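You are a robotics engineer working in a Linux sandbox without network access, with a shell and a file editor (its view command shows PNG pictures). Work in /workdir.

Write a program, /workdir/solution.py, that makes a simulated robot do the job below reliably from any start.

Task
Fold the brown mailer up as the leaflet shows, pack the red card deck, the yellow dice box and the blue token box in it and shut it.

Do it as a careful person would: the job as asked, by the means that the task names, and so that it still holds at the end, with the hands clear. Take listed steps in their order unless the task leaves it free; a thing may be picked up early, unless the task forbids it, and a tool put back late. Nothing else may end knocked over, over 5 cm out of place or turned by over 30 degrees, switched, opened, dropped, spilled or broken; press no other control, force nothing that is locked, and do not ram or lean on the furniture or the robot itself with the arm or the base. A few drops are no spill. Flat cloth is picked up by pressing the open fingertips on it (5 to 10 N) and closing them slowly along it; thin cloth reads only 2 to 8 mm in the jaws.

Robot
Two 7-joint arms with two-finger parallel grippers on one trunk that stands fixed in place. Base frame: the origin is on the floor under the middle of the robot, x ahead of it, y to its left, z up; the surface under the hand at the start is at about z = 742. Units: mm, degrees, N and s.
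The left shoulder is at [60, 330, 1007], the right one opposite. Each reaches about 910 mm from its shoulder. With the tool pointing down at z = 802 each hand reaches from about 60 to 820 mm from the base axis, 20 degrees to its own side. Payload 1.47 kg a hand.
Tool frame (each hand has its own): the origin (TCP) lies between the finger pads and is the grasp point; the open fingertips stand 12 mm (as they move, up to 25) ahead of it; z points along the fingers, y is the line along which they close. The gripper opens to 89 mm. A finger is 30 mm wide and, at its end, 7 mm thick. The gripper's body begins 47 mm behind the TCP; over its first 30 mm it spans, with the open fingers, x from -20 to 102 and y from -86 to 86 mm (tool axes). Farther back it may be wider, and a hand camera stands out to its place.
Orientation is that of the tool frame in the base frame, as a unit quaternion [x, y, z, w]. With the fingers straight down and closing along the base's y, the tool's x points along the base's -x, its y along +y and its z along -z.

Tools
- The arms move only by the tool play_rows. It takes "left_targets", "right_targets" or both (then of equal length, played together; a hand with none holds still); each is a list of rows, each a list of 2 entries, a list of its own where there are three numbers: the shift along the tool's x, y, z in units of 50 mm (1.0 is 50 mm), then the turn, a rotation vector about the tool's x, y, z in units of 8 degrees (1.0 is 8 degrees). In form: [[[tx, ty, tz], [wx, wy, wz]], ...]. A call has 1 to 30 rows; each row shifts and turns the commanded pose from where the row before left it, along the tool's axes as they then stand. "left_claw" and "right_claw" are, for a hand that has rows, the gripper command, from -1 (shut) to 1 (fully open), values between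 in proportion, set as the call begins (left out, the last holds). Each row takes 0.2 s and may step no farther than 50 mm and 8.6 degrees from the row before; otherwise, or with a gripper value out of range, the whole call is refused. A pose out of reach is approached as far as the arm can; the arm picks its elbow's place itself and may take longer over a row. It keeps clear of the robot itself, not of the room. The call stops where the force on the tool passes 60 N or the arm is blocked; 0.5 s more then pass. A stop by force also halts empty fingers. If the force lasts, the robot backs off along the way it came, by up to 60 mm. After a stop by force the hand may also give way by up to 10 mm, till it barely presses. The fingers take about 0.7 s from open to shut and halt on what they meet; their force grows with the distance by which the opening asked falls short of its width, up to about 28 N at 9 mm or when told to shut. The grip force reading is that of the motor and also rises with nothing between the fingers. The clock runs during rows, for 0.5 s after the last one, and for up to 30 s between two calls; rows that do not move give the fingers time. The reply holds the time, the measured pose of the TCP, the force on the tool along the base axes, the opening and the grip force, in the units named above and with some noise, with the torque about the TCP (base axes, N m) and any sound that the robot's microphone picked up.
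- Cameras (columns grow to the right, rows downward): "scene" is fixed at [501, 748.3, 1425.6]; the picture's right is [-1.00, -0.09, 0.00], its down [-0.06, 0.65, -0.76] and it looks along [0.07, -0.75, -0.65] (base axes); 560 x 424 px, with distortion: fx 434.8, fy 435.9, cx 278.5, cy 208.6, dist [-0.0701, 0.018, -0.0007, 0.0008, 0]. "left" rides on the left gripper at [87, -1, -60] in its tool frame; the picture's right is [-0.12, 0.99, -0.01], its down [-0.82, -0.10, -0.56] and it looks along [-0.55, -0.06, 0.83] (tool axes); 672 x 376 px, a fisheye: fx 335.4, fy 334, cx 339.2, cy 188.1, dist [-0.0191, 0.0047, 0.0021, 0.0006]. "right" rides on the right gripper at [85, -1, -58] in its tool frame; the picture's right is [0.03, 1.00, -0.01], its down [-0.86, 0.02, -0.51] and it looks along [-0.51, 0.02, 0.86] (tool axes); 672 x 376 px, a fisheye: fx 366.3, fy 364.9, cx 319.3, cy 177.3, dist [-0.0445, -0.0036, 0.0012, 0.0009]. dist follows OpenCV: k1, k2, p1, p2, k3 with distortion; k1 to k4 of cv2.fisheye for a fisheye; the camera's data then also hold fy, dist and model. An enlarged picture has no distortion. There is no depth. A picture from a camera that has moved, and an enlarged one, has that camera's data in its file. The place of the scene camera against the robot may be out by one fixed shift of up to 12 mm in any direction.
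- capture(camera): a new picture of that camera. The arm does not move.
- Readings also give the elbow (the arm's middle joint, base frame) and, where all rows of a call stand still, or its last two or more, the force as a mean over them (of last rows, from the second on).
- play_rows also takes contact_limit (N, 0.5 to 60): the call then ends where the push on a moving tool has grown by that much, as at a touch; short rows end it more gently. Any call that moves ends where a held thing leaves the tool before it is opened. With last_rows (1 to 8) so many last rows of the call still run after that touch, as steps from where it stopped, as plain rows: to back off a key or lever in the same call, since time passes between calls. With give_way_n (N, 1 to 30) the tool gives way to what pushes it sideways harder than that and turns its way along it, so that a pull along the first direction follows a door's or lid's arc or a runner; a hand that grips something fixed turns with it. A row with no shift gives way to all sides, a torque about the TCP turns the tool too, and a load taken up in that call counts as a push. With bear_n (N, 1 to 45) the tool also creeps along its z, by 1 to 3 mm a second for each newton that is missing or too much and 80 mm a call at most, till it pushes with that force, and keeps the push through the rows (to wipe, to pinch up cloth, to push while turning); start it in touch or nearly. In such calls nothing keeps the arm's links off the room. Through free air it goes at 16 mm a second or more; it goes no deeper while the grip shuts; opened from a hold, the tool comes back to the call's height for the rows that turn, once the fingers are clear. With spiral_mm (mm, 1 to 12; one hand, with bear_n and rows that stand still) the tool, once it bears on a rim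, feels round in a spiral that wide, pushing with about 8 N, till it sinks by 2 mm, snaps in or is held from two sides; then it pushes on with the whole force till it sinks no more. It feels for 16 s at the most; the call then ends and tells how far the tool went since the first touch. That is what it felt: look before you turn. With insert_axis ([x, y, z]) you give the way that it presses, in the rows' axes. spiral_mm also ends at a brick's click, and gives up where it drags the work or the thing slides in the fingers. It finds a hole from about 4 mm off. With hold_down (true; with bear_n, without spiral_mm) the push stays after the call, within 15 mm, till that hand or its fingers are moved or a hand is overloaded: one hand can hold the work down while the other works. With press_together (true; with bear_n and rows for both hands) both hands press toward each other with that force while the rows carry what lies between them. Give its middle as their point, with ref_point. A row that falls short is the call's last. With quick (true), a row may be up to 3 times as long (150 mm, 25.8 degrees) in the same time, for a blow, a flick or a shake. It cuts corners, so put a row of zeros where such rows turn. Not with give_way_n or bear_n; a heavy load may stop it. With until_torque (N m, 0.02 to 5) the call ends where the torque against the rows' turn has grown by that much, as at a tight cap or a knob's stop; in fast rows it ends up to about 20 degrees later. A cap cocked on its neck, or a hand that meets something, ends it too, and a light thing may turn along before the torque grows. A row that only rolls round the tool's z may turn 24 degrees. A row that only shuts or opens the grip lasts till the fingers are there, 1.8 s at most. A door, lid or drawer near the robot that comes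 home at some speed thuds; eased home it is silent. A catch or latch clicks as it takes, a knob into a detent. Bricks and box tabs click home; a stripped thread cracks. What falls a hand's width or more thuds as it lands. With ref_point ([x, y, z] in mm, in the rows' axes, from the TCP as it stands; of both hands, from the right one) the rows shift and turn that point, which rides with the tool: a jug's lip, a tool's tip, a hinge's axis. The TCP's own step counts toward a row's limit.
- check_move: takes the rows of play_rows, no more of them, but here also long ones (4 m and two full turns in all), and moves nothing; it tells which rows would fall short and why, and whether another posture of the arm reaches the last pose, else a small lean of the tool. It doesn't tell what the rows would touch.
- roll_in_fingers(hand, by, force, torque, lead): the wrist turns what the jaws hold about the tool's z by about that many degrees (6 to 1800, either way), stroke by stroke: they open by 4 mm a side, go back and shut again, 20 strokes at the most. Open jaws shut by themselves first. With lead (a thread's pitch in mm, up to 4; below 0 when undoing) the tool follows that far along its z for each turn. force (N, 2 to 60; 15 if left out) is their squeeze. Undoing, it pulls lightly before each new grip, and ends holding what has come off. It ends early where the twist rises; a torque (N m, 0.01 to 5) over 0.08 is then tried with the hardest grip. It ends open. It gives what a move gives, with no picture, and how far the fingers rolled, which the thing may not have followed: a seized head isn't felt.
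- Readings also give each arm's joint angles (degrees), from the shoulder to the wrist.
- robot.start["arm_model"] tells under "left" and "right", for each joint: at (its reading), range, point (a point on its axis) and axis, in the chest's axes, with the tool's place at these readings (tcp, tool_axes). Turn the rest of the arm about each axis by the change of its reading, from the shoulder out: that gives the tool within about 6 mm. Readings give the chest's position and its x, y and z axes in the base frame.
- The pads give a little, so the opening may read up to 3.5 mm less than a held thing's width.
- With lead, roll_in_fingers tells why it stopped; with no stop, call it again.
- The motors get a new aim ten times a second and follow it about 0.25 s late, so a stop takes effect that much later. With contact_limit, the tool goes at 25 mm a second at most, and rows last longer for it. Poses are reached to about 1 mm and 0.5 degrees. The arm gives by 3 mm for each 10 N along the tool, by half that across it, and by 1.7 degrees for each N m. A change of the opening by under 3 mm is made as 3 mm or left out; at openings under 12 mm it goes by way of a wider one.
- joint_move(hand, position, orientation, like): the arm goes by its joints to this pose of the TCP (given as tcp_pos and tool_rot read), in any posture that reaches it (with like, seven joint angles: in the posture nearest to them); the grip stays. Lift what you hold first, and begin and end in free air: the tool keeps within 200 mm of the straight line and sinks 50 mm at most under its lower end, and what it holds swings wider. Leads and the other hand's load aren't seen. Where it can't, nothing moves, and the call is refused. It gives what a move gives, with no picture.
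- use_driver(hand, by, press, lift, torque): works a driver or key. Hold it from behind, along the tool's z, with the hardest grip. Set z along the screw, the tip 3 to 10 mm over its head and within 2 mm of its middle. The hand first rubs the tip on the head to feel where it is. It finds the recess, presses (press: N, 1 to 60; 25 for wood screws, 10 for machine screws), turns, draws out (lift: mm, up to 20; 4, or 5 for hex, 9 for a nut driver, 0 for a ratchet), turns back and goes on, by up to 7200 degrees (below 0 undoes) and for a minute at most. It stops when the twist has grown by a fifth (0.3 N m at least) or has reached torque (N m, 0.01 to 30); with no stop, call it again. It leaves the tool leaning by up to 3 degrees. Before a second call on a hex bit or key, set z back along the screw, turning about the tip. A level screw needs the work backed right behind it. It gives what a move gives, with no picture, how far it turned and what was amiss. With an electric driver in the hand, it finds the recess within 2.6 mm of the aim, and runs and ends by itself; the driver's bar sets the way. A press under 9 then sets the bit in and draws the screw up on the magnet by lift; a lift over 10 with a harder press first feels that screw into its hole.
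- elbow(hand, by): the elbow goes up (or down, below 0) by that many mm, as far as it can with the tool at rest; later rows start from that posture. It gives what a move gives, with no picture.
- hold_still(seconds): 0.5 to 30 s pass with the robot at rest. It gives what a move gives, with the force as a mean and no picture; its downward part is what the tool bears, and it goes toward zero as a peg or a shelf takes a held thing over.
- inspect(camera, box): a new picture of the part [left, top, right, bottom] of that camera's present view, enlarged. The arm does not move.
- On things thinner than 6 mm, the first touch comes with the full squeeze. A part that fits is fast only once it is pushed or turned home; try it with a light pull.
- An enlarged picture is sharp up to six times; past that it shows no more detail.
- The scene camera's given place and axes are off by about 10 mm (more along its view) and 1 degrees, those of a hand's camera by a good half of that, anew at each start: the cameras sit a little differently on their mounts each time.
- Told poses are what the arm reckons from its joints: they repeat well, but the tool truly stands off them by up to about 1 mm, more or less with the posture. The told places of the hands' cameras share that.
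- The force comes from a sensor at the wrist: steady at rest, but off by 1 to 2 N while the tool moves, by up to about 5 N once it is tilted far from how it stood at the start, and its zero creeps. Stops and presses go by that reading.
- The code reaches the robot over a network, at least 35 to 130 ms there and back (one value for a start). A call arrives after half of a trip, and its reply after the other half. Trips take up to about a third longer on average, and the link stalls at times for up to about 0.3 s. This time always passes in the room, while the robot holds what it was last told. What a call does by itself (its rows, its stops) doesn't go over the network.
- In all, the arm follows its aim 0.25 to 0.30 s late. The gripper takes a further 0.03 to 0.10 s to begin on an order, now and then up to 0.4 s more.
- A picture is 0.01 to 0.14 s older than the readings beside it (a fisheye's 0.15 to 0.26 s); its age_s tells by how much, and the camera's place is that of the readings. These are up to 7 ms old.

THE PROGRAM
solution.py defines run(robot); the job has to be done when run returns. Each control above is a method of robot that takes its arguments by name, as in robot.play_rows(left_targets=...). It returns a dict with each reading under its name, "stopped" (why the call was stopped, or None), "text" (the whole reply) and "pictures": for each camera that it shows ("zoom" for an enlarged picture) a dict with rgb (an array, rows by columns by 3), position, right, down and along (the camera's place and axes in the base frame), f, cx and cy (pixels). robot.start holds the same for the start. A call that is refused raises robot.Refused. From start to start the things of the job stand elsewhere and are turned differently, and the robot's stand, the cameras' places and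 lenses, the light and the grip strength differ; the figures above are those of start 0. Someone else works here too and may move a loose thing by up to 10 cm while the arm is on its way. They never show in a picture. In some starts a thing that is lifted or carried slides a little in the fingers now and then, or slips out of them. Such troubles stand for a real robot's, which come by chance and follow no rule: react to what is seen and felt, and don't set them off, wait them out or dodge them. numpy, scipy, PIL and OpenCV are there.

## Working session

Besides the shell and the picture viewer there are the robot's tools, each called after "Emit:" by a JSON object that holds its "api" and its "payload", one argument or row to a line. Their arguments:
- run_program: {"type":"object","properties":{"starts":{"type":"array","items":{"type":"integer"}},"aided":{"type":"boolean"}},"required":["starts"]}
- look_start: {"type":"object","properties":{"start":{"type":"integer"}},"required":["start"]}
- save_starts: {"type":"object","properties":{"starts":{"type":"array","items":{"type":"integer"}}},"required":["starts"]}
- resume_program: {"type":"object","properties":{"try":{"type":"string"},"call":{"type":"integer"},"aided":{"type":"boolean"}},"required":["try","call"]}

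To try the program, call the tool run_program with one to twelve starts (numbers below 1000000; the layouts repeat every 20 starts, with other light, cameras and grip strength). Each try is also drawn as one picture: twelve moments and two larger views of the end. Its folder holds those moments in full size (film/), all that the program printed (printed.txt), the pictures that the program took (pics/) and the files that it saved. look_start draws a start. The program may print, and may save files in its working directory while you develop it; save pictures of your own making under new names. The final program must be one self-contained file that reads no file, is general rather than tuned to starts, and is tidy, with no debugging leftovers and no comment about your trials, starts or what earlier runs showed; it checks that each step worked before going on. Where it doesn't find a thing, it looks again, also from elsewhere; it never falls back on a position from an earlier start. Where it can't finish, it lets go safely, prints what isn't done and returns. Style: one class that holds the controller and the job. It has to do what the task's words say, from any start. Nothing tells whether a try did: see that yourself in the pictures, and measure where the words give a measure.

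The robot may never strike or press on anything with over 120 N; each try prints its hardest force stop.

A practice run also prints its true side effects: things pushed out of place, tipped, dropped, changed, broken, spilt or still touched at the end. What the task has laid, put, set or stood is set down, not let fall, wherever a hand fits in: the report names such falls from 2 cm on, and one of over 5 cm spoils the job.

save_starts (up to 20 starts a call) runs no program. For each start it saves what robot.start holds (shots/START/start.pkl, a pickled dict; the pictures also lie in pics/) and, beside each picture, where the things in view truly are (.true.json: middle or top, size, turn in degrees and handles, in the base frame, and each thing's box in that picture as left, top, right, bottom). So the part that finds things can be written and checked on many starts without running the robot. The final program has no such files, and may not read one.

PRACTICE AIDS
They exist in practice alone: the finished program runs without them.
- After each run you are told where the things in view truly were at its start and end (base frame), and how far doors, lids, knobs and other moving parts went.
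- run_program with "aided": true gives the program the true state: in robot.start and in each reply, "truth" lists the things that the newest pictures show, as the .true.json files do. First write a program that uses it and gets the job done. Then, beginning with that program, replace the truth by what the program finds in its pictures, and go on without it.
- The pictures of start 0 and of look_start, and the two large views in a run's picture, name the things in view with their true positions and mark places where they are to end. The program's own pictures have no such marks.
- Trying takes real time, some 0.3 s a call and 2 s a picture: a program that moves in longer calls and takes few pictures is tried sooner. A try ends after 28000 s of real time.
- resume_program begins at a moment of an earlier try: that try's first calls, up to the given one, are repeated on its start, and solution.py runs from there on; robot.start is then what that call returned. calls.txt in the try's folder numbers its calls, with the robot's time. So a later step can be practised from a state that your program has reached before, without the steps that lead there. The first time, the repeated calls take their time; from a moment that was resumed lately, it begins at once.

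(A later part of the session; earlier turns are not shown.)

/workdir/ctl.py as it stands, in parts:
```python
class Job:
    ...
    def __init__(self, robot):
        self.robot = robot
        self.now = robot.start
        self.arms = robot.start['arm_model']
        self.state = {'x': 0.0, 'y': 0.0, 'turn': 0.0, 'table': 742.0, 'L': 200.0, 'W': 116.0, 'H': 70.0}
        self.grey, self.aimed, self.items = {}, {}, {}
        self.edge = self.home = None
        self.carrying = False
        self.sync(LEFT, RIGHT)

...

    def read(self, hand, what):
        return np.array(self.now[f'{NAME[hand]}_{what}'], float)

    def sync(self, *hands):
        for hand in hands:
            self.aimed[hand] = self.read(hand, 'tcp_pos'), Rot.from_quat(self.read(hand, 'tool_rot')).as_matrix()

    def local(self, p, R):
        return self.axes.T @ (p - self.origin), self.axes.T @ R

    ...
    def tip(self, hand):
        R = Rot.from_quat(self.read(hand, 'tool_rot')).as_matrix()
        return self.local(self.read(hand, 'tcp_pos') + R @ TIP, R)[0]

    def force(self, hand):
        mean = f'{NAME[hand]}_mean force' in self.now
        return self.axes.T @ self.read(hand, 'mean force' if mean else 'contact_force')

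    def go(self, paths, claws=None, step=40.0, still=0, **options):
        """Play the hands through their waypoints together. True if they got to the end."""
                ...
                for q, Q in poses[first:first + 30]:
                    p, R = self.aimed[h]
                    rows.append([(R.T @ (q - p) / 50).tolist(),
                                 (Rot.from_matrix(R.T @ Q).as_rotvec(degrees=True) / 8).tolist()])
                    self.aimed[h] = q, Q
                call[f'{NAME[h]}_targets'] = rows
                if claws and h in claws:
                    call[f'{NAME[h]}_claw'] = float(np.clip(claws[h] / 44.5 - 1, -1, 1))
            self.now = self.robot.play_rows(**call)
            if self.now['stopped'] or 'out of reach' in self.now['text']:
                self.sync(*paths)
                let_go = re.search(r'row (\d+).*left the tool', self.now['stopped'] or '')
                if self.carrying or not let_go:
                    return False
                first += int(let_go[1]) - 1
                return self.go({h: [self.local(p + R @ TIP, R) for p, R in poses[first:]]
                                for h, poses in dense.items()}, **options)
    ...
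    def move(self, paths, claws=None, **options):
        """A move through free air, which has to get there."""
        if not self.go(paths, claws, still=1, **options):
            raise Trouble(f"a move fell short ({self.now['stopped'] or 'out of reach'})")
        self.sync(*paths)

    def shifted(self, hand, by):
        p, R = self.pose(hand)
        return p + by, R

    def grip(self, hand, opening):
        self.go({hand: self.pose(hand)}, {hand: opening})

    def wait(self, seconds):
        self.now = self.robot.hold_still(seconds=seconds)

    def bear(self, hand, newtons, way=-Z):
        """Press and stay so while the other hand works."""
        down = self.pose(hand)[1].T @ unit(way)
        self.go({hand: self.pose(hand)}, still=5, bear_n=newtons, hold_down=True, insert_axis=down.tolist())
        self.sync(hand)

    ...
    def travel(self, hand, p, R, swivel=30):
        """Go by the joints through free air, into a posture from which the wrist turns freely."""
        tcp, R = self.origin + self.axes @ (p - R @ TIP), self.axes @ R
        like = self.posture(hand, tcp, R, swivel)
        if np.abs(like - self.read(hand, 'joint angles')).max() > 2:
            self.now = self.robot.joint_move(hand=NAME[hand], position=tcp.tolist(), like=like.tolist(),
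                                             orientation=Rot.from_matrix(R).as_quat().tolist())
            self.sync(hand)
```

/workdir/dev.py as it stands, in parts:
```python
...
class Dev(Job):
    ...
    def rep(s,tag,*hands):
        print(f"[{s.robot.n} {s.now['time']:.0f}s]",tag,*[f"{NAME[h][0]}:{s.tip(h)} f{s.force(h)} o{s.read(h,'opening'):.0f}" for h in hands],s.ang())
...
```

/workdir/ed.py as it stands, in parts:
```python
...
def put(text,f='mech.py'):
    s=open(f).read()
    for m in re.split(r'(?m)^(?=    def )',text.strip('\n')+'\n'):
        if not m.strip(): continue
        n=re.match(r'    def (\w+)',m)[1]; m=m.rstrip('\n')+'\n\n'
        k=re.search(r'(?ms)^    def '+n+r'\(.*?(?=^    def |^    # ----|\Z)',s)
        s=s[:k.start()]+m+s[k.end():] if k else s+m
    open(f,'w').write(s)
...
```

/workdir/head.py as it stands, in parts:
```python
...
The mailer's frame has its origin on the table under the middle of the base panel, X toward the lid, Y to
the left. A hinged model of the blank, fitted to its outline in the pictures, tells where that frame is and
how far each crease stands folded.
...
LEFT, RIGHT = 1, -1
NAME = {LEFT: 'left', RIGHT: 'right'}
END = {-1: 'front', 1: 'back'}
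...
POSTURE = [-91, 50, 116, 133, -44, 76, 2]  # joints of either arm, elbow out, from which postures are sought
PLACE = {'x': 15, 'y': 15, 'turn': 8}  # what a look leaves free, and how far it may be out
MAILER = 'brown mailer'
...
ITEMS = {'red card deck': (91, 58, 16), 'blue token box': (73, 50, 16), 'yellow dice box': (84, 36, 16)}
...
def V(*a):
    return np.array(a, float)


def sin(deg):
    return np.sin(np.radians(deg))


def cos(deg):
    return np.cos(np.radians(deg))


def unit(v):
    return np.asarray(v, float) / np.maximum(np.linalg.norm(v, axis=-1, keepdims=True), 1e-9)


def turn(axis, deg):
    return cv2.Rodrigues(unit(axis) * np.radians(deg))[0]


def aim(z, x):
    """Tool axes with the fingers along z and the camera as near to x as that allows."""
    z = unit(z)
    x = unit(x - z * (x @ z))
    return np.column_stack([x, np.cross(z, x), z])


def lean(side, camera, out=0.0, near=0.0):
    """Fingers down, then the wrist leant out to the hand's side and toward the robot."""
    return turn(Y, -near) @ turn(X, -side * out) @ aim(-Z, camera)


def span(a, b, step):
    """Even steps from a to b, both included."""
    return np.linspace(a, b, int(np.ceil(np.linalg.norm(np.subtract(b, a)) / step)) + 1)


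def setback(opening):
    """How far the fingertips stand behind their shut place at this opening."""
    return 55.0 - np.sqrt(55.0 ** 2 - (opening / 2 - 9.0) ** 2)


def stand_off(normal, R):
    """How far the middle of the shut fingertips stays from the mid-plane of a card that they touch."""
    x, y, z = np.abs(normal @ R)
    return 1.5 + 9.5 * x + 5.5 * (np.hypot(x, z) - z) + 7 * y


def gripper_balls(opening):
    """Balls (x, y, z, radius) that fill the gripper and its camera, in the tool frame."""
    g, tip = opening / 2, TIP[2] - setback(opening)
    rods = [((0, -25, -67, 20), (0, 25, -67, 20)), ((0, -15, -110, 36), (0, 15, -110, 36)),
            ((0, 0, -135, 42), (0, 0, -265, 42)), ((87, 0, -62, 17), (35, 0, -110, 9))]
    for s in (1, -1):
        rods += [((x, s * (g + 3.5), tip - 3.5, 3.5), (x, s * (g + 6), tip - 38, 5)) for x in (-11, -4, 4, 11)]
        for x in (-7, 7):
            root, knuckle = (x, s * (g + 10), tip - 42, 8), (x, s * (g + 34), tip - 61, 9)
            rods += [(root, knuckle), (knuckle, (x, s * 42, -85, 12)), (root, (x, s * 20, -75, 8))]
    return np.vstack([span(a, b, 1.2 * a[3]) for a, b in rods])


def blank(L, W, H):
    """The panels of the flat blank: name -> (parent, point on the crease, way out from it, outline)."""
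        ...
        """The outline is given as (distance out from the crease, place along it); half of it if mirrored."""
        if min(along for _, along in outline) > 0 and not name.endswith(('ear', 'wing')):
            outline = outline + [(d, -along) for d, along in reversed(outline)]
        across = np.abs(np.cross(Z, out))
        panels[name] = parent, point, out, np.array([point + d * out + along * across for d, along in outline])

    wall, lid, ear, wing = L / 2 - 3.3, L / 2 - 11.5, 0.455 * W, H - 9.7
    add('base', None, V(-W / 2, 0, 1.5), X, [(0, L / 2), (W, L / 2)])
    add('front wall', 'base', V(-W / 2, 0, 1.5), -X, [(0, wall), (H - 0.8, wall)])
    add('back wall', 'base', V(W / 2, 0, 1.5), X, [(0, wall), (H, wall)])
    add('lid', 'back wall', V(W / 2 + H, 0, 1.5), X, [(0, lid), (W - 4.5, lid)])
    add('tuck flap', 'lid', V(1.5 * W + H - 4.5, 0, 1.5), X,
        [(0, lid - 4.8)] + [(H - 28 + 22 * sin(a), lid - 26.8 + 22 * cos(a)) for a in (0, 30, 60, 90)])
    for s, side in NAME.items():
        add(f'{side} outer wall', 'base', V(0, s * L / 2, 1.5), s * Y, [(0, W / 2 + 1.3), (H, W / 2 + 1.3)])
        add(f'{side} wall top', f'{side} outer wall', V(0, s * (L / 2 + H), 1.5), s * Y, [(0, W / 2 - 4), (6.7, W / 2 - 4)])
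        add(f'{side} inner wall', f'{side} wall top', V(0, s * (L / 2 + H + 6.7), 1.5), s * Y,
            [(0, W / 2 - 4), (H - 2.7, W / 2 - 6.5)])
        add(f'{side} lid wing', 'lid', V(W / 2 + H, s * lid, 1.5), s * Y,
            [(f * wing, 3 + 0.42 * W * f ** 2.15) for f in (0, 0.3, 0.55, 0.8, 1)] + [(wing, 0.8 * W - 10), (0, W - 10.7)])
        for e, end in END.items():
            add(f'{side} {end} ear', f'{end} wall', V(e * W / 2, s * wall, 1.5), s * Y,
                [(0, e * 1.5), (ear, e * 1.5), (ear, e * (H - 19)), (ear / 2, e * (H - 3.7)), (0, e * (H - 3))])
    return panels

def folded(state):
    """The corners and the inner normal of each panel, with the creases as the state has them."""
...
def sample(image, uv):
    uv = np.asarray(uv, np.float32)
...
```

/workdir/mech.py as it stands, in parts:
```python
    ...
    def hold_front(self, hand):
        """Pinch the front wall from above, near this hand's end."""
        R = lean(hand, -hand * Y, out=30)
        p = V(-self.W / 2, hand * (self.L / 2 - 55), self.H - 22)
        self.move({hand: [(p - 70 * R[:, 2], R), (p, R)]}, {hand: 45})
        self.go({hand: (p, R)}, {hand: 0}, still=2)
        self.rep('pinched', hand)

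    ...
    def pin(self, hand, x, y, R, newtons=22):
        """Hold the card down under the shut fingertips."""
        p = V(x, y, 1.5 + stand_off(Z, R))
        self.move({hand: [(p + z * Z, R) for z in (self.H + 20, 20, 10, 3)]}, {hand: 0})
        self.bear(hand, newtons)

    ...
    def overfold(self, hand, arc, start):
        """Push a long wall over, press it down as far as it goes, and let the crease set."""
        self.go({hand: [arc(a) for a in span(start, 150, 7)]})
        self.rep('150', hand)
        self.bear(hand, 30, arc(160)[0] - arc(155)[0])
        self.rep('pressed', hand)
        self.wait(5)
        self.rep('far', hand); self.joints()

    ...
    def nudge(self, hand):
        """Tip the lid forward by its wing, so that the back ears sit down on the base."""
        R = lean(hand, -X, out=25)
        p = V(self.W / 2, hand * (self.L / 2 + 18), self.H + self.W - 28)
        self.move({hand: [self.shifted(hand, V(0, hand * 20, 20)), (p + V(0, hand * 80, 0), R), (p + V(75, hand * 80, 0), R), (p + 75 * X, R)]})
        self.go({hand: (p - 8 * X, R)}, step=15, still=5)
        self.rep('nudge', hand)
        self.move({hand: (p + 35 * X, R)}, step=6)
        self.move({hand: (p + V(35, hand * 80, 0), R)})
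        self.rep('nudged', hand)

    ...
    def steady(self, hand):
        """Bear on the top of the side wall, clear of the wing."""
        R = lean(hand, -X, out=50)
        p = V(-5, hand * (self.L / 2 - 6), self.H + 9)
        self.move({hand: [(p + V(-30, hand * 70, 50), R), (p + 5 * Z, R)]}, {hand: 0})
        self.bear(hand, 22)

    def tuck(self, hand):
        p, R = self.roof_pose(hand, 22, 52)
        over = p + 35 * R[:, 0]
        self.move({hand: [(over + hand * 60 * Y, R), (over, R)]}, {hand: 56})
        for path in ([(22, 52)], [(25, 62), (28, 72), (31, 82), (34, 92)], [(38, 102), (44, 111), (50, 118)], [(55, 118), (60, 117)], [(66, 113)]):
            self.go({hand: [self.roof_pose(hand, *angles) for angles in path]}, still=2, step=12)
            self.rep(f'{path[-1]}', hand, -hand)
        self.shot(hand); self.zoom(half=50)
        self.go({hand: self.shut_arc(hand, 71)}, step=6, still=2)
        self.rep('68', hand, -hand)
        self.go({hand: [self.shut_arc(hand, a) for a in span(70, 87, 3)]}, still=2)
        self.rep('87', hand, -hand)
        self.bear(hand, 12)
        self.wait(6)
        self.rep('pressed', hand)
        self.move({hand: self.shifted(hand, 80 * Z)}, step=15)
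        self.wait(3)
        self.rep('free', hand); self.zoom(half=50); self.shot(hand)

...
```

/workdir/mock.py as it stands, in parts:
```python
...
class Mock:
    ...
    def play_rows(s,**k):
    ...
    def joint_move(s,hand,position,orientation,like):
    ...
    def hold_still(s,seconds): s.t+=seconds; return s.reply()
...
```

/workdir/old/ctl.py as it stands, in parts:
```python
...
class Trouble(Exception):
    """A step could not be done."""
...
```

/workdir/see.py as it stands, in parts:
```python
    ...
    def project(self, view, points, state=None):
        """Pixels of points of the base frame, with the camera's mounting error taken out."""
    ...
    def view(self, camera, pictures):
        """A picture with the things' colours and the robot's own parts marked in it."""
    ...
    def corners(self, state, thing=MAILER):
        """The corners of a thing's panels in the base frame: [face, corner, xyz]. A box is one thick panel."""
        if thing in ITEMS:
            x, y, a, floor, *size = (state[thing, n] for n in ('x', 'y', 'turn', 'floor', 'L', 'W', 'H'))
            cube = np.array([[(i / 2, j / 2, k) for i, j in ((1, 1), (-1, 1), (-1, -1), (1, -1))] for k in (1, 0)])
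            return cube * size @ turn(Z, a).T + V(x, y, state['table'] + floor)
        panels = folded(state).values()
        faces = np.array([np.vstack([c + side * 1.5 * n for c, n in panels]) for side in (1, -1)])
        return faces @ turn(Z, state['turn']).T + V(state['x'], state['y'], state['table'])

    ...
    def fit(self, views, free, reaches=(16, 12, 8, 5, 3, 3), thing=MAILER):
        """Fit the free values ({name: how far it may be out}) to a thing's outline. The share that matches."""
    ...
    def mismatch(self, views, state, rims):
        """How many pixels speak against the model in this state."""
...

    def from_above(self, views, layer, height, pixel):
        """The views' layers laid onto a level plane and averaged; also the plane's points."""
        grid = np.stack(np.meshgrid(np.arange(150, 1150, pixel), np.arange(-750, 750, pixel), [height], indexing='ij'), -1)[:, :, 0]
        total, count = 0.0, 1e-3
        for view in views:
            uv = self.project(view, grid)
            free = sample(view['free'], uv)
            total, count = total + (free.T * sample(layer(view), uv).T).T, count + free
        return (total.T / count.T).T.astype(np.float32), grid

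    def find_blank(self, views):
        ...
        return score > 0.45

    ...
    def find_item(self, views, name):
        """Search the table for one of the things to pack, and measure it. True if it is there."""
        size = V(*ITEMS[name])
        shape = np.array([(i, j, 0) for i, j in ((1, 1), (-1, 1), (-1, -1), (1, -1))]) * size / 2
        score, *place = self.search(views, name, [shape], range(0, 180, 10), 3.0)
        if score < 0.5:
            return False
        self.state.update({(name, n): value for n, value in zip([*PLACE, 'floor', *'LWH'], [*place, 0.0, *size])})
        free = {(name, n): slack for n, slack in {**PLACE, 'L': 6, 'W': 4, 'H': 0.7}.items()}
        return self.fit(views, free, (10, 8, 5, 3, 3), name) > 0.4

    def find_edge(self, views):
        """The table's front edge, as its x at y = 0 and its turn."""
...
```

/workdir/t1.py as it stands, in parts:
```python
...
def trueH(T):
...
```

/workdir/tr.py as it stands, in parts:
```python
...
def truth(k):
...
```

View /workdir/v/a.png

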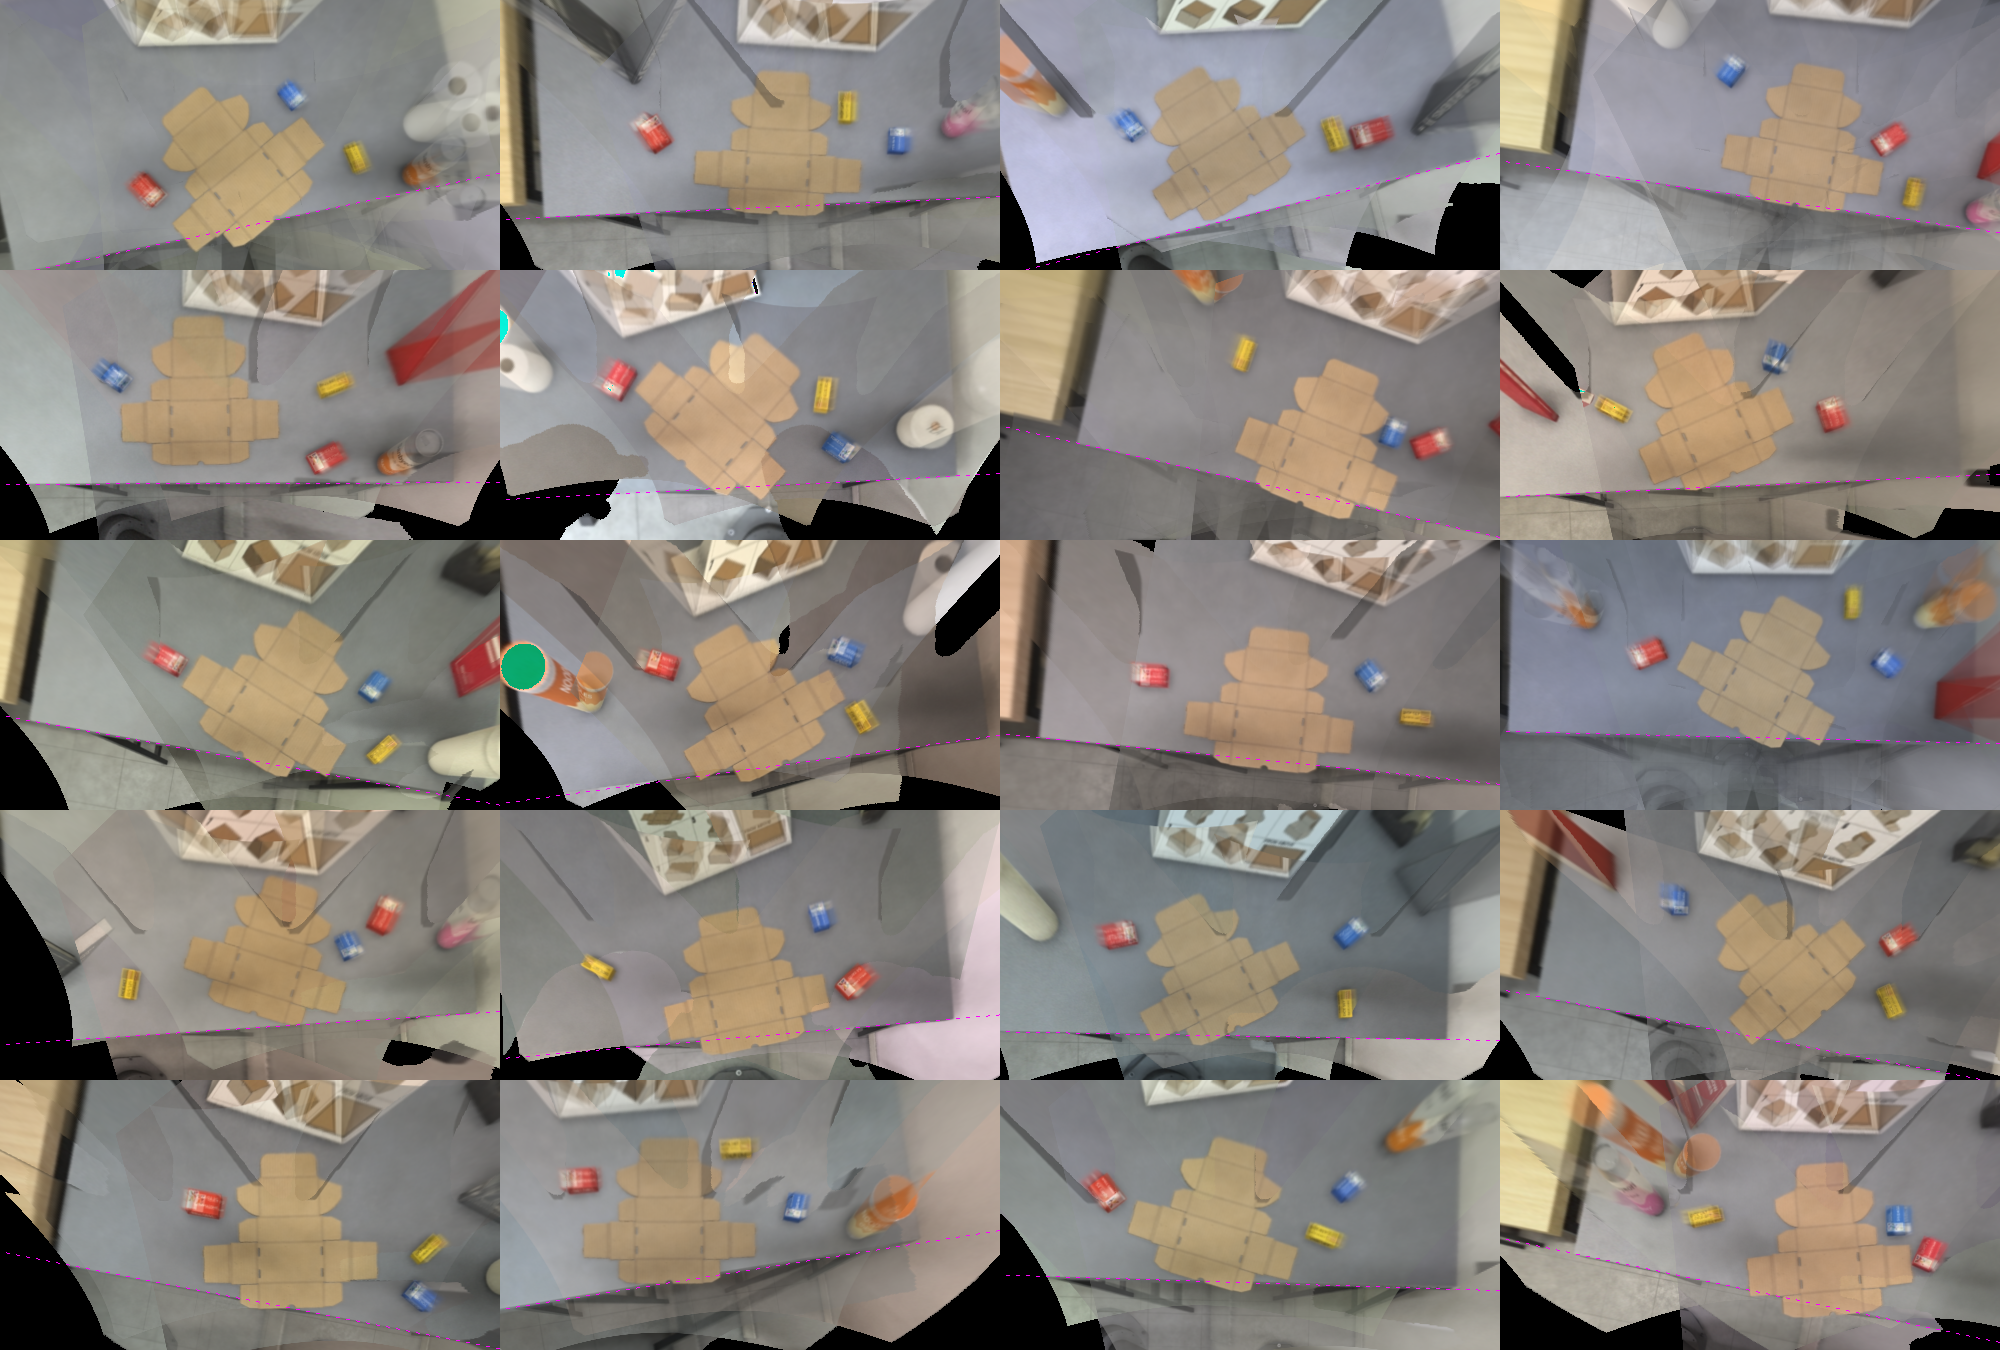

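```bash
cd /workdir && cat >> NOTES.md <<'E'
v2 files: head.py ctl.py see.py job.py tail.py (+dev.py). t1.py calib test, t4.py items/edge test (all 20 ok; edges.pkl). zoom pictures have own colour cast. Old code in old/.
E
python3 - <<'E'
from ed import *
f='ctl.py'
rep("    def read(self",'''    def call(self, control, **arguments):
        self.now = getattr(self.robot, control)(**arguments)
        self.clicks += self.now['text'].count('click')

    def read(self''',f)
rep("self.now = self.robot.play_rows(**call)","self.call('play_rows', **call)",f)
rep("self.now = self.robot.hold_still(seconds=seconds)","self.call('hold_still', seconds=seconds)",f)
rep("""self.now = self.robot.joint_move(hand=NAME[hand], position=tcp.tolist(), like=like.tolist(),
                                             orientation""","""self.call('joint_move', hand=NAME[hand], position=tcp.tolist(), like=like.tolist(),
                      orientation""",f)
rep("        self.carrying = False\n","        self.holder = None  # the hand that holds the front wall\n        self.carrying = False\n        self.clicks = 0\n",f)
rep("self.grey, self.aimed, self.items = {}, {}, {}","self.grey, self.aimed, self.packed = {}, {}, []",f)
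rep("raise Trouble(","raise RuntimeError(",f)
put('''
    def rest(self, *hands):
        """Take the hands up to where their cameras overlook the work."""
        middle = np.clip(self.origin[1], -140, 140)
        for hand in sorted(hands, key=lambda h: -h * middle):
            p = V(np.clip(self.origin[0] - 90, 410, 520), middle + hand * 200, self.table + 320)
            self.travel(hand, *self.local(p, aim(-Z, -X - hand * 0.25 * Y)))

    def elbow(self, hand, height):
        """Swing the elbow to this height over the shoulder."""
        by = self.now['chest position'][2] + height - self.read(hand, 'elbow')[2]
        if abs(by) > 15:
            self.call('elbow', hand=NAME[hand], by=float(by))
            self.sync(hand)
''',f)
rep("def unit(v):","def tan(deg):\n    return np.tan(np.radians(deg))\n\n\ndef unit(v):",'head.py')
put('''
    def pictures(self, *hands):
        """Views from these hands' cameras and, enlarged round the mailer, from the scene camera."""
        self.wait(0.5)
        centre = self.project(self.scene, self.origin + self.axes @ V(50, 0, 70))
        half = 340 * self.scene['f'] / np.linalg.norm(self.origin - self.scene['position'])
        box = np.clip([centre - half, centre + half], 0, self.scene['free'].shape[::-1]).astype(int).ravel().tolist()
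        return [self.capture(NAME[hand]) for hand in hands] + [self.view('scene', self.robot.inspect(camera='scene', box=box)['pictures'])]

    def capture(self, camera):
        return self.view(camera, self.robot.capture(camera=camera)['pictures'])

    def climb(self, views, steps):
        """Change the named values ({name: step}) for as long as the model then covers the card better."""
        rims = self.rims()
        least = self.mismatch(views, self.state, rims)
        for scale in (1, 0.4, 0.15):
            before = np.inf
            while least < before:
                before = least
                for name, step in steps.items():
                    for sign in (1, -1):
                        trial = {**self.state, name: self.angle(name) + sign * scale * step}
                        cost = self.mismatch(views, trial, rims)
                        if cost < least - 30:
                            least, self.state = cost, trial

    def angle(self, crease):
        return self.state.get(crease, 0.0)

    def look(self, *creases, hands=(LEFT, RIGHT)):
        """Find the mailer's place and its creases' angles anew; the named creases may be far out."""
        expected = dict(self.state)
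        loose = {**PLACE, **{name: 4 for name in blank(self.L, self.W, self.H) if name != 'base'}}
        for again in (False, True):
            if again:
                self.rest(*[hand for hand in hands if hand != self.holder])
            self.state, views = dict(expected), self.pictures(*hands)
            self.fit(views, PLACE, (16, 10))
            self.climb(views, dict.fromkeys(creases, 16))
            share = self.fit(views, loose)
            if share < 0.75:
                self.state = dict(expected)
                self.climb(views, {'x': 40, 'y': 40, 'turn': 12, **dict.fromkeys(creases + ('back wall', 'lid'), 16)})
                share = self.fit(views, loose)
            self.rep_look(views, share)
            if share > 0.55:
                return views
        raise RuntimeError('the mailer is not to be seen')
''','see.py')
E
cat > job.py <<'E'
    # ---- getting ready

    def survey(self):
        """Measure the table, the blank and the cameras' mounting errors."""
        views = [self.view(camera, self.robot.start['pictures']) for camera in ('scene', 'left', 'right')]
        self.scene = views[0]
        if not self.find_blank(views):
            self.state.update(x=500.0, y=0.0, turn=0.0)
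        self.go({hand: self.pose(hand) for hand in NAME}, dict.fromkeys(NAME, 0))
        sizes = {**PLACE, 'L': 20, 'W': 12, 'H': 8}
        mounts = {(camera, n): slack for camera in ('scene', 'left', 'right')
                  for n, slack in {0: 7, 1: 7, 2: 7, 3: 0.8, 4: 0.8, 5: 0.8, 'halo': 1}.items()}
        for _ in range(4):
            self.state.update(dict.fromkeys(mounts, 0.0))
            self.rest(LEFT, RIGHT)
            views = self.pictures(LEFT, RIGHT)
            middle = np.clip(self.origin[1], -140, 140)
            for hand in NAME:
                for p, R in ((V(560, middle + hand * 110, 270), lean(hand, -hand * Y, out=30)),
                             (V(620, middle + hand * 90, 280), lean(hand, X, near=20))):
                    self.travel(hand, *self.local(p + self.table * Z, R))
                    self.wait(0.5)
                    views.append(self.capture(NAME[hand]))
                self.rest(hand)
            if not self.find_blank(views):
                continue
            self.fit(views, {**sizes, **mounts, 'table': 10}, (16, 16, 12, 8, 5))
            hand = LEFT if self.origin[1] > 0 else RIGHT
            R = self.axes.T @ aim(-Z, -X - hand * 0.5 * Y)
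            self.travel(hand, 110 * Z, R)
            self.move({hand: (25 * Z, R)})
            if self.go({hand: (-15 * Z, R)}, step=2, contact_limit=3):
                continue
            self.state['table'] += self.tip(hand)[2] - 2.35
            self.move({hand: (110 * Z, R)})
            views += self.pictures(hand)
            self.rest(hand)
            self.fit(views, {**sizes, **mounts}, (12, 8, 5, 3, 3))
            shares = [self.fit(part, {'x': 0.01}, (3,)) for part in (views[:3], views[3:-2], views[-2:])]
            self.rep_look(views, min(shares))
            if min(shares) > 0.8:
                self.home = self.origin
                self.find_edge(views)
                return
        raise RuntimeError('the flat mailer was not found')

    def edge_place(self):
        """The place (x, y, turn) at which the front wall juts over the table's edge."""
        x, a = self.edge
        y = np.clip(self.home[1], -170, 140)
        return V(x - tan(a) * y + (self.W / 2 + self.H - 50) / cos(a), y, a)

    def sweep_place(self):
        """The place at which the left hand reaches the far end of the lid."""
        x, y, a = self.edge_place()
        x = max(x - 25, 450)
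        return V(x, y, max(a, np.interp(x, [470, 520], [5, 15])))

    def side_place(self, hand):
        """The place that gives this hand room to work on its side."""
        x, a = self.edge
        y = -hand * np.clip(70 - hand * self.home[1], -30, 200)
        return V(max(490, x - tan(a) * y + abs(tan(a)) * self.L / 2 + self.W / 2 + 20), y, 0)

    def sides(self):
        return (RIGHT, LEFT) if self.home[1] > -100 else (LEFT, RIGHT)

    def place(self):
        return V(*[self.state[name] for name in PLACE])

    def room_needed(self):
        """What the steps still to come sweep of the table, as (outlines in the mailer's frame, from, to)."""
        L, W, H = self.L, self.W, self.H
        if self.angle('left inner wall') > 45 and self.angle('right inner wall') > 45:
            return [([oblong(-W, W / 2 + 70, -L / 2 - 100, L / 2 + 100)], self.place(), self.place())]
        first, second = self.sides()
        reach = L / 2 + 2 * H + 10
        room = [([oblong(-W / 2, W / 2, -reach, reach)], self.sweep_place(), self.side_place(first))]
        for hand in NAME:
            work = [oblong(-W / 2, W / 2, 0, hand * reach), oblong(-25, 15, 0, hand * (reach + 45)),
                    oblong(-W / 2 - 80, W / 2 + 80, -hand * L / 2, hand * (L / 2 + 100))]
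            room.append((work, self.side_place(first), self.side_place(hand)))
        if self.angle('back wall') < 45:
            flat = [panel[3] for panel in blank(L, W, H).values()]
            sweeper = oblong(1.5 * W + H, 1.5 * W + H + 65, 0, L / 2 + 45)
            room += [(flat, self.place(), self.edge_place()), (flat, self.edge_place(), self.sweep_place()),
                     ([sweeper], self.sweep_place(), self.sweep_place())]
        return room

    def better_spot(self, name):
        """Where to slide a thing that is in the way, hemmed in or out of reach; None if it lies well."""
        grid = table_grid(self.table, 5.0)

        def distances(outlines):
            image = np.ones(grid.shape[:2], np.uint8)
            for outline in outlines:
                cv2.fillPoly(image, [np.round((outline - grid[0, 0])[:, 1::-1] / 5).astype(np.int32)], 0)
            image = 5 * cv2.distanceTransform(image, cv2.DIST_L2, 5).clip(0, 100)
            return lambda points: sample(image, (points - grid[0, 0])[..., 1::-1] / 5)

        def reach(points):
            return np.hypot(points[..., 0] - SHOULDER[0], points[..., 1] - np.sign(here[1] - self.origin[1]) * SHOULDER[1])

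        rim = self.rims(name)[0] @ self.corners(self.state, name)[1]
        here, across = rim.mean(0), turn(Z, self.state[name, 'turn']) @ Y
        others = {n: self.corners(self.state, n)[1] for n in ITEMS if n != name and n not in self.packed}
        from_room = distances([outline @ turn(Z, a).T + V(x, y, 0) for outlines, start, end in self.room_needed()
                               for x, y, a in np.linspace(start, end, 12) for outline in outlines])
        from_later = distances([others[n] for n in list(ITEMS)[list(ITEMS).index(name) + 1:]])
        fingers = here + np.outer((1, -1), across) * (self.state[name, 'W'] / 2 + 14)
        if from_room(rim).min() > 8 and 300 < reach(here) < 690 and from_later(fingers).min() > 18:
            return None
        from_things = distances([*others.values()] + [c @ self.axes.T + self.origin for c, _ in folded(self.state).values()])
        way = np.min([from_things(here + f * (grid - here)) for f in np.linspace(0.1, 1, 10)], 0)
        from_edge = grid[..., 0] + tan(self.edge[1]) * grid[..., 1] - self.edge[0]
        faults = (75 - from_room(grid), 125 - distances(others.values())(grid), reach(grid) - 660, 340 - reach(grid),
                  3 * (65 - from_edge), min(from_things(here[None])[0], 60) - way,
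                  0.3 * (np.linalg.norm(grid - self.home, axis=2) - 410))
        cost = np.linalg.norm(grid - here, axis=2) + 20 * np.clip(faults, 0, None).sum(0)
        spot = grid[np.unravel_index(cost.argmin(), cost.shape)]
        return spot if np.linalg.norm(spot - here) > 12 else None

    def find_items(self):
        """Look for the things that are not packed yet, if need be from more places."""
        views = self.look()[:2] + [self.capture('scene')]
        missing = [name for name in ITEMS if name not in self.packed and not self.find_item(views, name)]
        for hand in NAME:
            if missing:
                self.travel(hand, *self.local(V(600, hand * 330, self.table + 330), lean(hand, -hand * Y, out=20)))
                self.wait(0.5)
                views = [self.capture(NAME[hand])]
                self.rest(hand)
                missing = [name for name in missing if not self.find_item(views, name)]
        self.rep_items()
        if missing:
            raise RuntimeError(f'the {missing[0]} was not found')

    def item(self, name):
        """The middle of a thing's underside and its long axis, in the mailer's frame."""
        p = V(self.state[name, 'x'], self.state[name, 'y'], self.table + self.state[name, 'floor'])
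        p, R = self.local(p, turn(Z, self.state[name, 'turn']))
        return p, R[:, 0]

    def still_there(self, hand, name):
        """Measure a thing again from close above. False if it has been moved."""
        before = self.item(name)[0]
        self.wait(0.5)
        free = {(name, n): slack for n, slack in {**PLACE, 'L': 3, 'W': 2}.items()}
        share = self.fit([self.capture(NAME[hand])], free, (20, 14, 8, 5, 3), name)
        self.rep_items(name, share)
        return share > 0.5 and np.linalg.norm(self.item(name)[0] - before) < 15

    def slide(self, name, spot):
        """Draw a thing over the table under the fingertips."""
        p = self.item(name)[0]
        hand = LEFT if self.state[name, 'y'] > self.origin[1] else RIGHT
        away = (self.origin + self.axes @ p - SHOULDER * V(1, hand, 1)) * V(1, 1, 0)
        tilt = np.interp(np.linalg.norm(away), [640, 880], [0, 45])
        R = self.axes.T @ turn(np.cross(away, Z), tilt) @ aim(-Z, hand * np.cross(away, Z))
        top = (self.state[name, 'H'] + stand_off(Z, R)) * Z
        self.travel(hand, p + 300 * Z - 100 * sin(tilt) * self.axes.T @ unit(away), R)
        self.move({hand: (p + 100 * Z, R)}, {hand: 0})
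        if self.still_there(hand, name):
            self.move({hand: (self.item(name)[0] + top + 3 * Z, R)})
            self.bear(hand, 7)
            self.rep('on item', hand)
            self.go({hand: (self.local(spot, R)[0] + self.pose(hand)[0][2] * Z, R)}, step=12, still=2,
                    bear_n=7, insert_axis=(R.T @ -Z).tolist())
            self.rep('slid', hand)
            self.sync(hand)
        self.move({hand: [self.shifted(hand, 30 * Z), self.shifted(hand, 280 * Z - 30 * X)]})
        self.rest(hand)

    def make_room(self):
        """Find the things to pack, and slide those aside that lie badly."""
        for _ in range(7):
            self.find_items()
            spots = {name: self.better_spot(name) for name in ITEMS if name not in self.packed}
            spots = {name: spot for name, spot in spots.items() if spot is not None}
            if not spots:
                return
            name = max(spots, key=lambda n: np.linalg.norm(self.item(n)[0]))
            self.rep(f'slide {name} to {spots[name]}')
            self.slide(name, spots[name])

    # ---- holding the mailer

    def pin(self, hand, x, y, R, newtons=22):
        """Hold the card down under the shut fingertips."""
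        p = V(x, y, 1.5 + stand_off(Z, R))
        self.move({hand: [(p + z * Z, R) for z in (self.H + 20, 20, 10, 3)]}, {hand: 0})
        self.bear(hand, newtons)

    def hold_front(self, hand):
        """Pinch the front wall from above, near this hand's end."""
        for _ in range(3):
            if self.holder == hand and 0.5 < self.read(hand, 'opening') < 8:
                return
            if self.holder:
                self.let_go()
                self.rest(LEFT, RIGHT)
                self.look()
            R = lean(hand, -hand * Y, out=30)
            p = V(-self.W / 2 - self.H * cos(self.angle('front wall')) / 2, hand * (self.L / 2 - 55), self.H - 22)
            winged = self.angle(f'{NAME[hand]} lid wing') > 45
            self.travel(hand, p - 90 * R[:, 2] - 25 * X, R)
            self.move({hand: [(p - 50 * R[:, 2], R), (p - 30 * R[:, 2], R)]}, {hand: 24 if winged else 40})
            if self.go({hand: (p, R)}, step=8, contact_limit=8):
                self.go({hand: (V(-self.W / 2, *p[1:]), R)}, {hand: 0}, still=3)
            self.holder = hand
            self.rep('pinched', hand)
        raise RuntimeError('the front wall could not be taken hold of')

    def let_go(self, opening=20):
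        hand, self.holder = self.holder, None
        self.grip(hand, opening)
        p, R = self.shifted(hand, -42 * self.pose(hand)[1][:, 2])
        self.move({hand: [(p, R), (p + V(-30, hand * 20, 30), R)]})

    def bring(self, hand, place):
        """Take the mailer by its front wall to a place, and keep hold of it."""
        for _ in range(3):
            self.hold_front(hand)
            if np.abs((self.place() - place) / (15, 15, 4)).max() > 1:
                pose = self.pose(hand)
                self.state.update(zip(PLACE, place))
                self.rest(-hand) if hand * (self.tip(hand)[1] - pose[0][1]) > 0 else None
                self.move({hand: pose}, step=15)
            self.rest(-hand)
            self.look()
            if np.abs(self.tip(hand)[:2] - (-self.W / 2, hand * (self.L / 2 - 55))).max() < 14:
                return
            self.grip(hand, 20)
        raise RuntimeError('the mailer does not follow the hand')

    # ---- the front and back walls

    def drag(self):
        """Slide the flat blank till its front wall juts over the table's edge."""
        for _ in range(5):
            x, y, a = goal = self.edge_place()
            off = turn(Z, -a) @ (self.place() - goal)
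            if np.abs(off / (7, 30, 3)).max() < 1:
                return
            hand = RIGHT if off[2] > 0 else LEFT
            R = aim(-Z, -hand * Y)
            p = V(0, hand * (self.L / 2 + self.H / 2), 3 - setback(80))
            self.travel(hand, p + 120 * Z, R)
            self.look()
            self.move({hand: [(p + 60 * Z, R), (p + 4 * Z, R)]}, {hand: 80})
            self.bear(hand, 14)
            pose = self.pose(hand)
            self.state.update(x=x, y=y, turn=a)
            self.go({hand: pose}, step=10, bear_n=14, still=3)
            self.sync(hand)
            self.rep('dragged', hand)
            self.move({hand: self.shifted(hand, 40 * Z)})
            self.move({hand: self.shifted(hand, 60 * Z)}, {hand: 0})
            self.rest(LEFT, RIGHT)
            self.look()
        raise RuntimeError('the blank could not be slid to the edge of the table')

    def overfold(self, hand, arc, start, newtons):
        """Push a long wall over, press it down as far as it goes, and let the crease set."""
        self.go({hand: [arc(hand, a) for a in span(start, 150, 7)]})
        self.rep('150', hand, -hand)
        self.bear(hand, newtons, arc(hand, 160)[0] - arc(hand, 155)[0])
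        self.wait(5)
        self.rep('far', hand, -hand)

    def front_arc(self, hand, a):
        """The fingers pushing the front wall, which stands at this angle."""
        R = lean(hand, -hand * Y, out=20, near=25)
        up = np.interp(a, [60, 70], [16, 0])
        along, normal = V(-cos(a), 0, sin(a)), V(-sin(a), 0, -cos(a))
        p = V(-self.W / 2, hand * 30, 1.5) + (self.H - 16 + up) * along
        if up:
            return p + 1.5 * normal + R @ V(0, hand * 7, up), R
        return p + stand_off(normal, R) * normal, R

    def front_wall(self, newtons):
        start = max(self.angle('front wall') - 25, 0)
        if not start:
            self.drag()
        x, R = self.H - self.W / 2 + 18, lean(RIGHT, X, out=15)
        self.travel(RIGHT, V(x, -45, 130), R)
        self.pin(RIGHT, x, -45, R, 28)
        p, R = self.front_arc(LEFT, start)
        self.travel(LEFT, p + V(-14, 20, 110), R, 60)
        self.move({LEFT: [(p + V(-14, 0, 70), R), (p + V(-14, 0, -6), R)]}, {LEFT: 0})
        self.go({LEFT: [(p - 6 * Z, R)] + [self.front_arc(LEFT, a) for a in span(start, 80, 6)]})
        self.rep('80', LEFT, RIGHT)
        self.overfold(LEFT, self.front_arc, 87, newtons)
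        self.go({LEFT: [self.front_arc(LEFT, a) for a in span(151, 75, 10)]})
        self.state.update({'front wall': 93, 'left front ear': -44, 'right front ear': -44})
        self.move({LEFT: self.shifted(LEFT, V(-20, 10, 100)), RIGHT: self.shifted(RIGHT, 130 * Z)})
        self.rest(LEFT, RIGHT)
        self.look('front wall', 'left front ear', 'right front ear')

    def lid_arc(self, hand, a):
        """The fingers under the tuck flap, lifting it with the lid and the back wall to this angle."""
        r = self.H + self.W + 32
        off = 8 + 24 * max(cos(a), 0) + 6 * max(-cos(a), 0)
        p = V(self.W / 2 + r * cos(a) + off * sin(a), hand * (self.L / 2 - 38), max(17, 1.5 + r * sin(a) - off * cos(a)))
        swing, out = np.interp(a, [20, 125], [10, -20]), np.interp(a, [20, 125], [60, 50])
        return p, turn(Z, hand * swing) @ lean(hand, -hand * Y, out=out)

    def back_arc(self, hand, a):
        """The fingers pushing the back wall, which stands at this angle."""
        R = lean(hand, -hand * Y, out=25, near=-8)
        along, normal = V(cos(a), 0, sin(a)), V(sin(a), 0, -cos(a))
        return V(self.W / 2, hand * 20, 1.5) + (self.H - 16) * along + stand_off(normal, R) * normal, R

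    def start_back_wall(self):
        """Lift the blank to get a finger under the lid, and break the back wall's crease with the base held."""
        self.bring(RIGHT, self.sweep_place())
        p, R = held = self.pose(RIGHT)
        q, Q = self.lid_arc(LEFT, 0)
        roll = turn(X, 15)
        self.travel(LEFT, q + V(-20, 45, 140), Q, 45)
        self.move({RIGHT: (roll @ p + 55 * Z, roll @ R), LEFT: [(q + V(0, 50, 100), Q), (q + 45 * Y, Q)]}, {LEFT: 0}, step=25)
        self.rep('tilted', RIGHT)
        self.move({LEFT: (q, Q)}, step=20)
        self.go({RIGHT: held}, step=10)
        self.let_go(60)
        self.pin(RIGHT, -5, -30, lean(RIGHT, Y, out=20))
        self.rep('pinned', RIGHT)
        self.go({LEFT: [self.lid_arc(LEFT, a) for a in span(10, 66, 6)]}, still=10)
        self.rep('66', LEFT)
        self.go({LEFT: [self.lid_arc(LEFT, a) for a in span(60, 32, 8)]})
        self.state['back wall'] = 36
        self.move({RIGHT: self.shifted(RIGHT, (self.H + 20) * Z)})
        self.look('back wall')

    def back_wall(self, newtons):
        if self.angle('back wall') < 40:
            self.start_back_wall()
        else:
            p, R = self.lid_arc(LEFT, 30)
            self.travel(LEFT, p + V(0, 70, 60), R, 45)
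            self.move({LEFT: [(p + 60 * Y, R), (p, R)]}, {LEFT: 0})
        y, R = -(self.L / 2 + 2 * self.H - 25), lean(RIGHT, X, out=15)
        self.travel(RIGHT, V(15, y, 110), R)
        self.pin(RIGHT, 15, y, R)
        self.go({LEFT: [self.lid_arc(LEFT, a) for a in span(35, 128, 7)]}, still=2)
        self.rep('128', LEFT)
        self.go({LEFT: self.back_arc(LEFT, 112)}, step=20)
        self.overfold(LEFT, self.back_arc, 118, newtons)
        self.go({LEFT: [self.back_arc(LEFT, a) for a in span(151, 112, 8)]})
        self.go({LEFT: [self.lid_arc(LEFT, a) for a in span(115, 75, 8)]}, step=25)
        self.state.update({'back wall': 86, 'left back ear': -35, 'right back ear': -35})
        self.move({LEFT: self.shifted(LEFT, V(0, 110, 50)), RIGHT: self.shifted(RIGHT, V(-20, -20, 130))})
        self.rest(LEFT, RIGHT)
        self.look('back wall', 'lid', 'left back ear', 'right back ear')

    def long_walls(self):
        for name, fold, upright in (('front wall', self.front_wall, 85), ('back wall', self.back_wall, 79)):
            for newtons in (32, 42, 45):
                if self.angle(name) < upright:
                    self.make_room()
                    fold(newtons)
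            if self.angle(name) < upright - 10:
                raise RuntimeError(f'the {name} does not stand')

    # ---- the ears and the side walls

    def ear_arc(self, hand, end, a):
        """The fingers pushing an ear, which stands at this angle."""
        out = np.interp(a, [50, 120], [35, 20])
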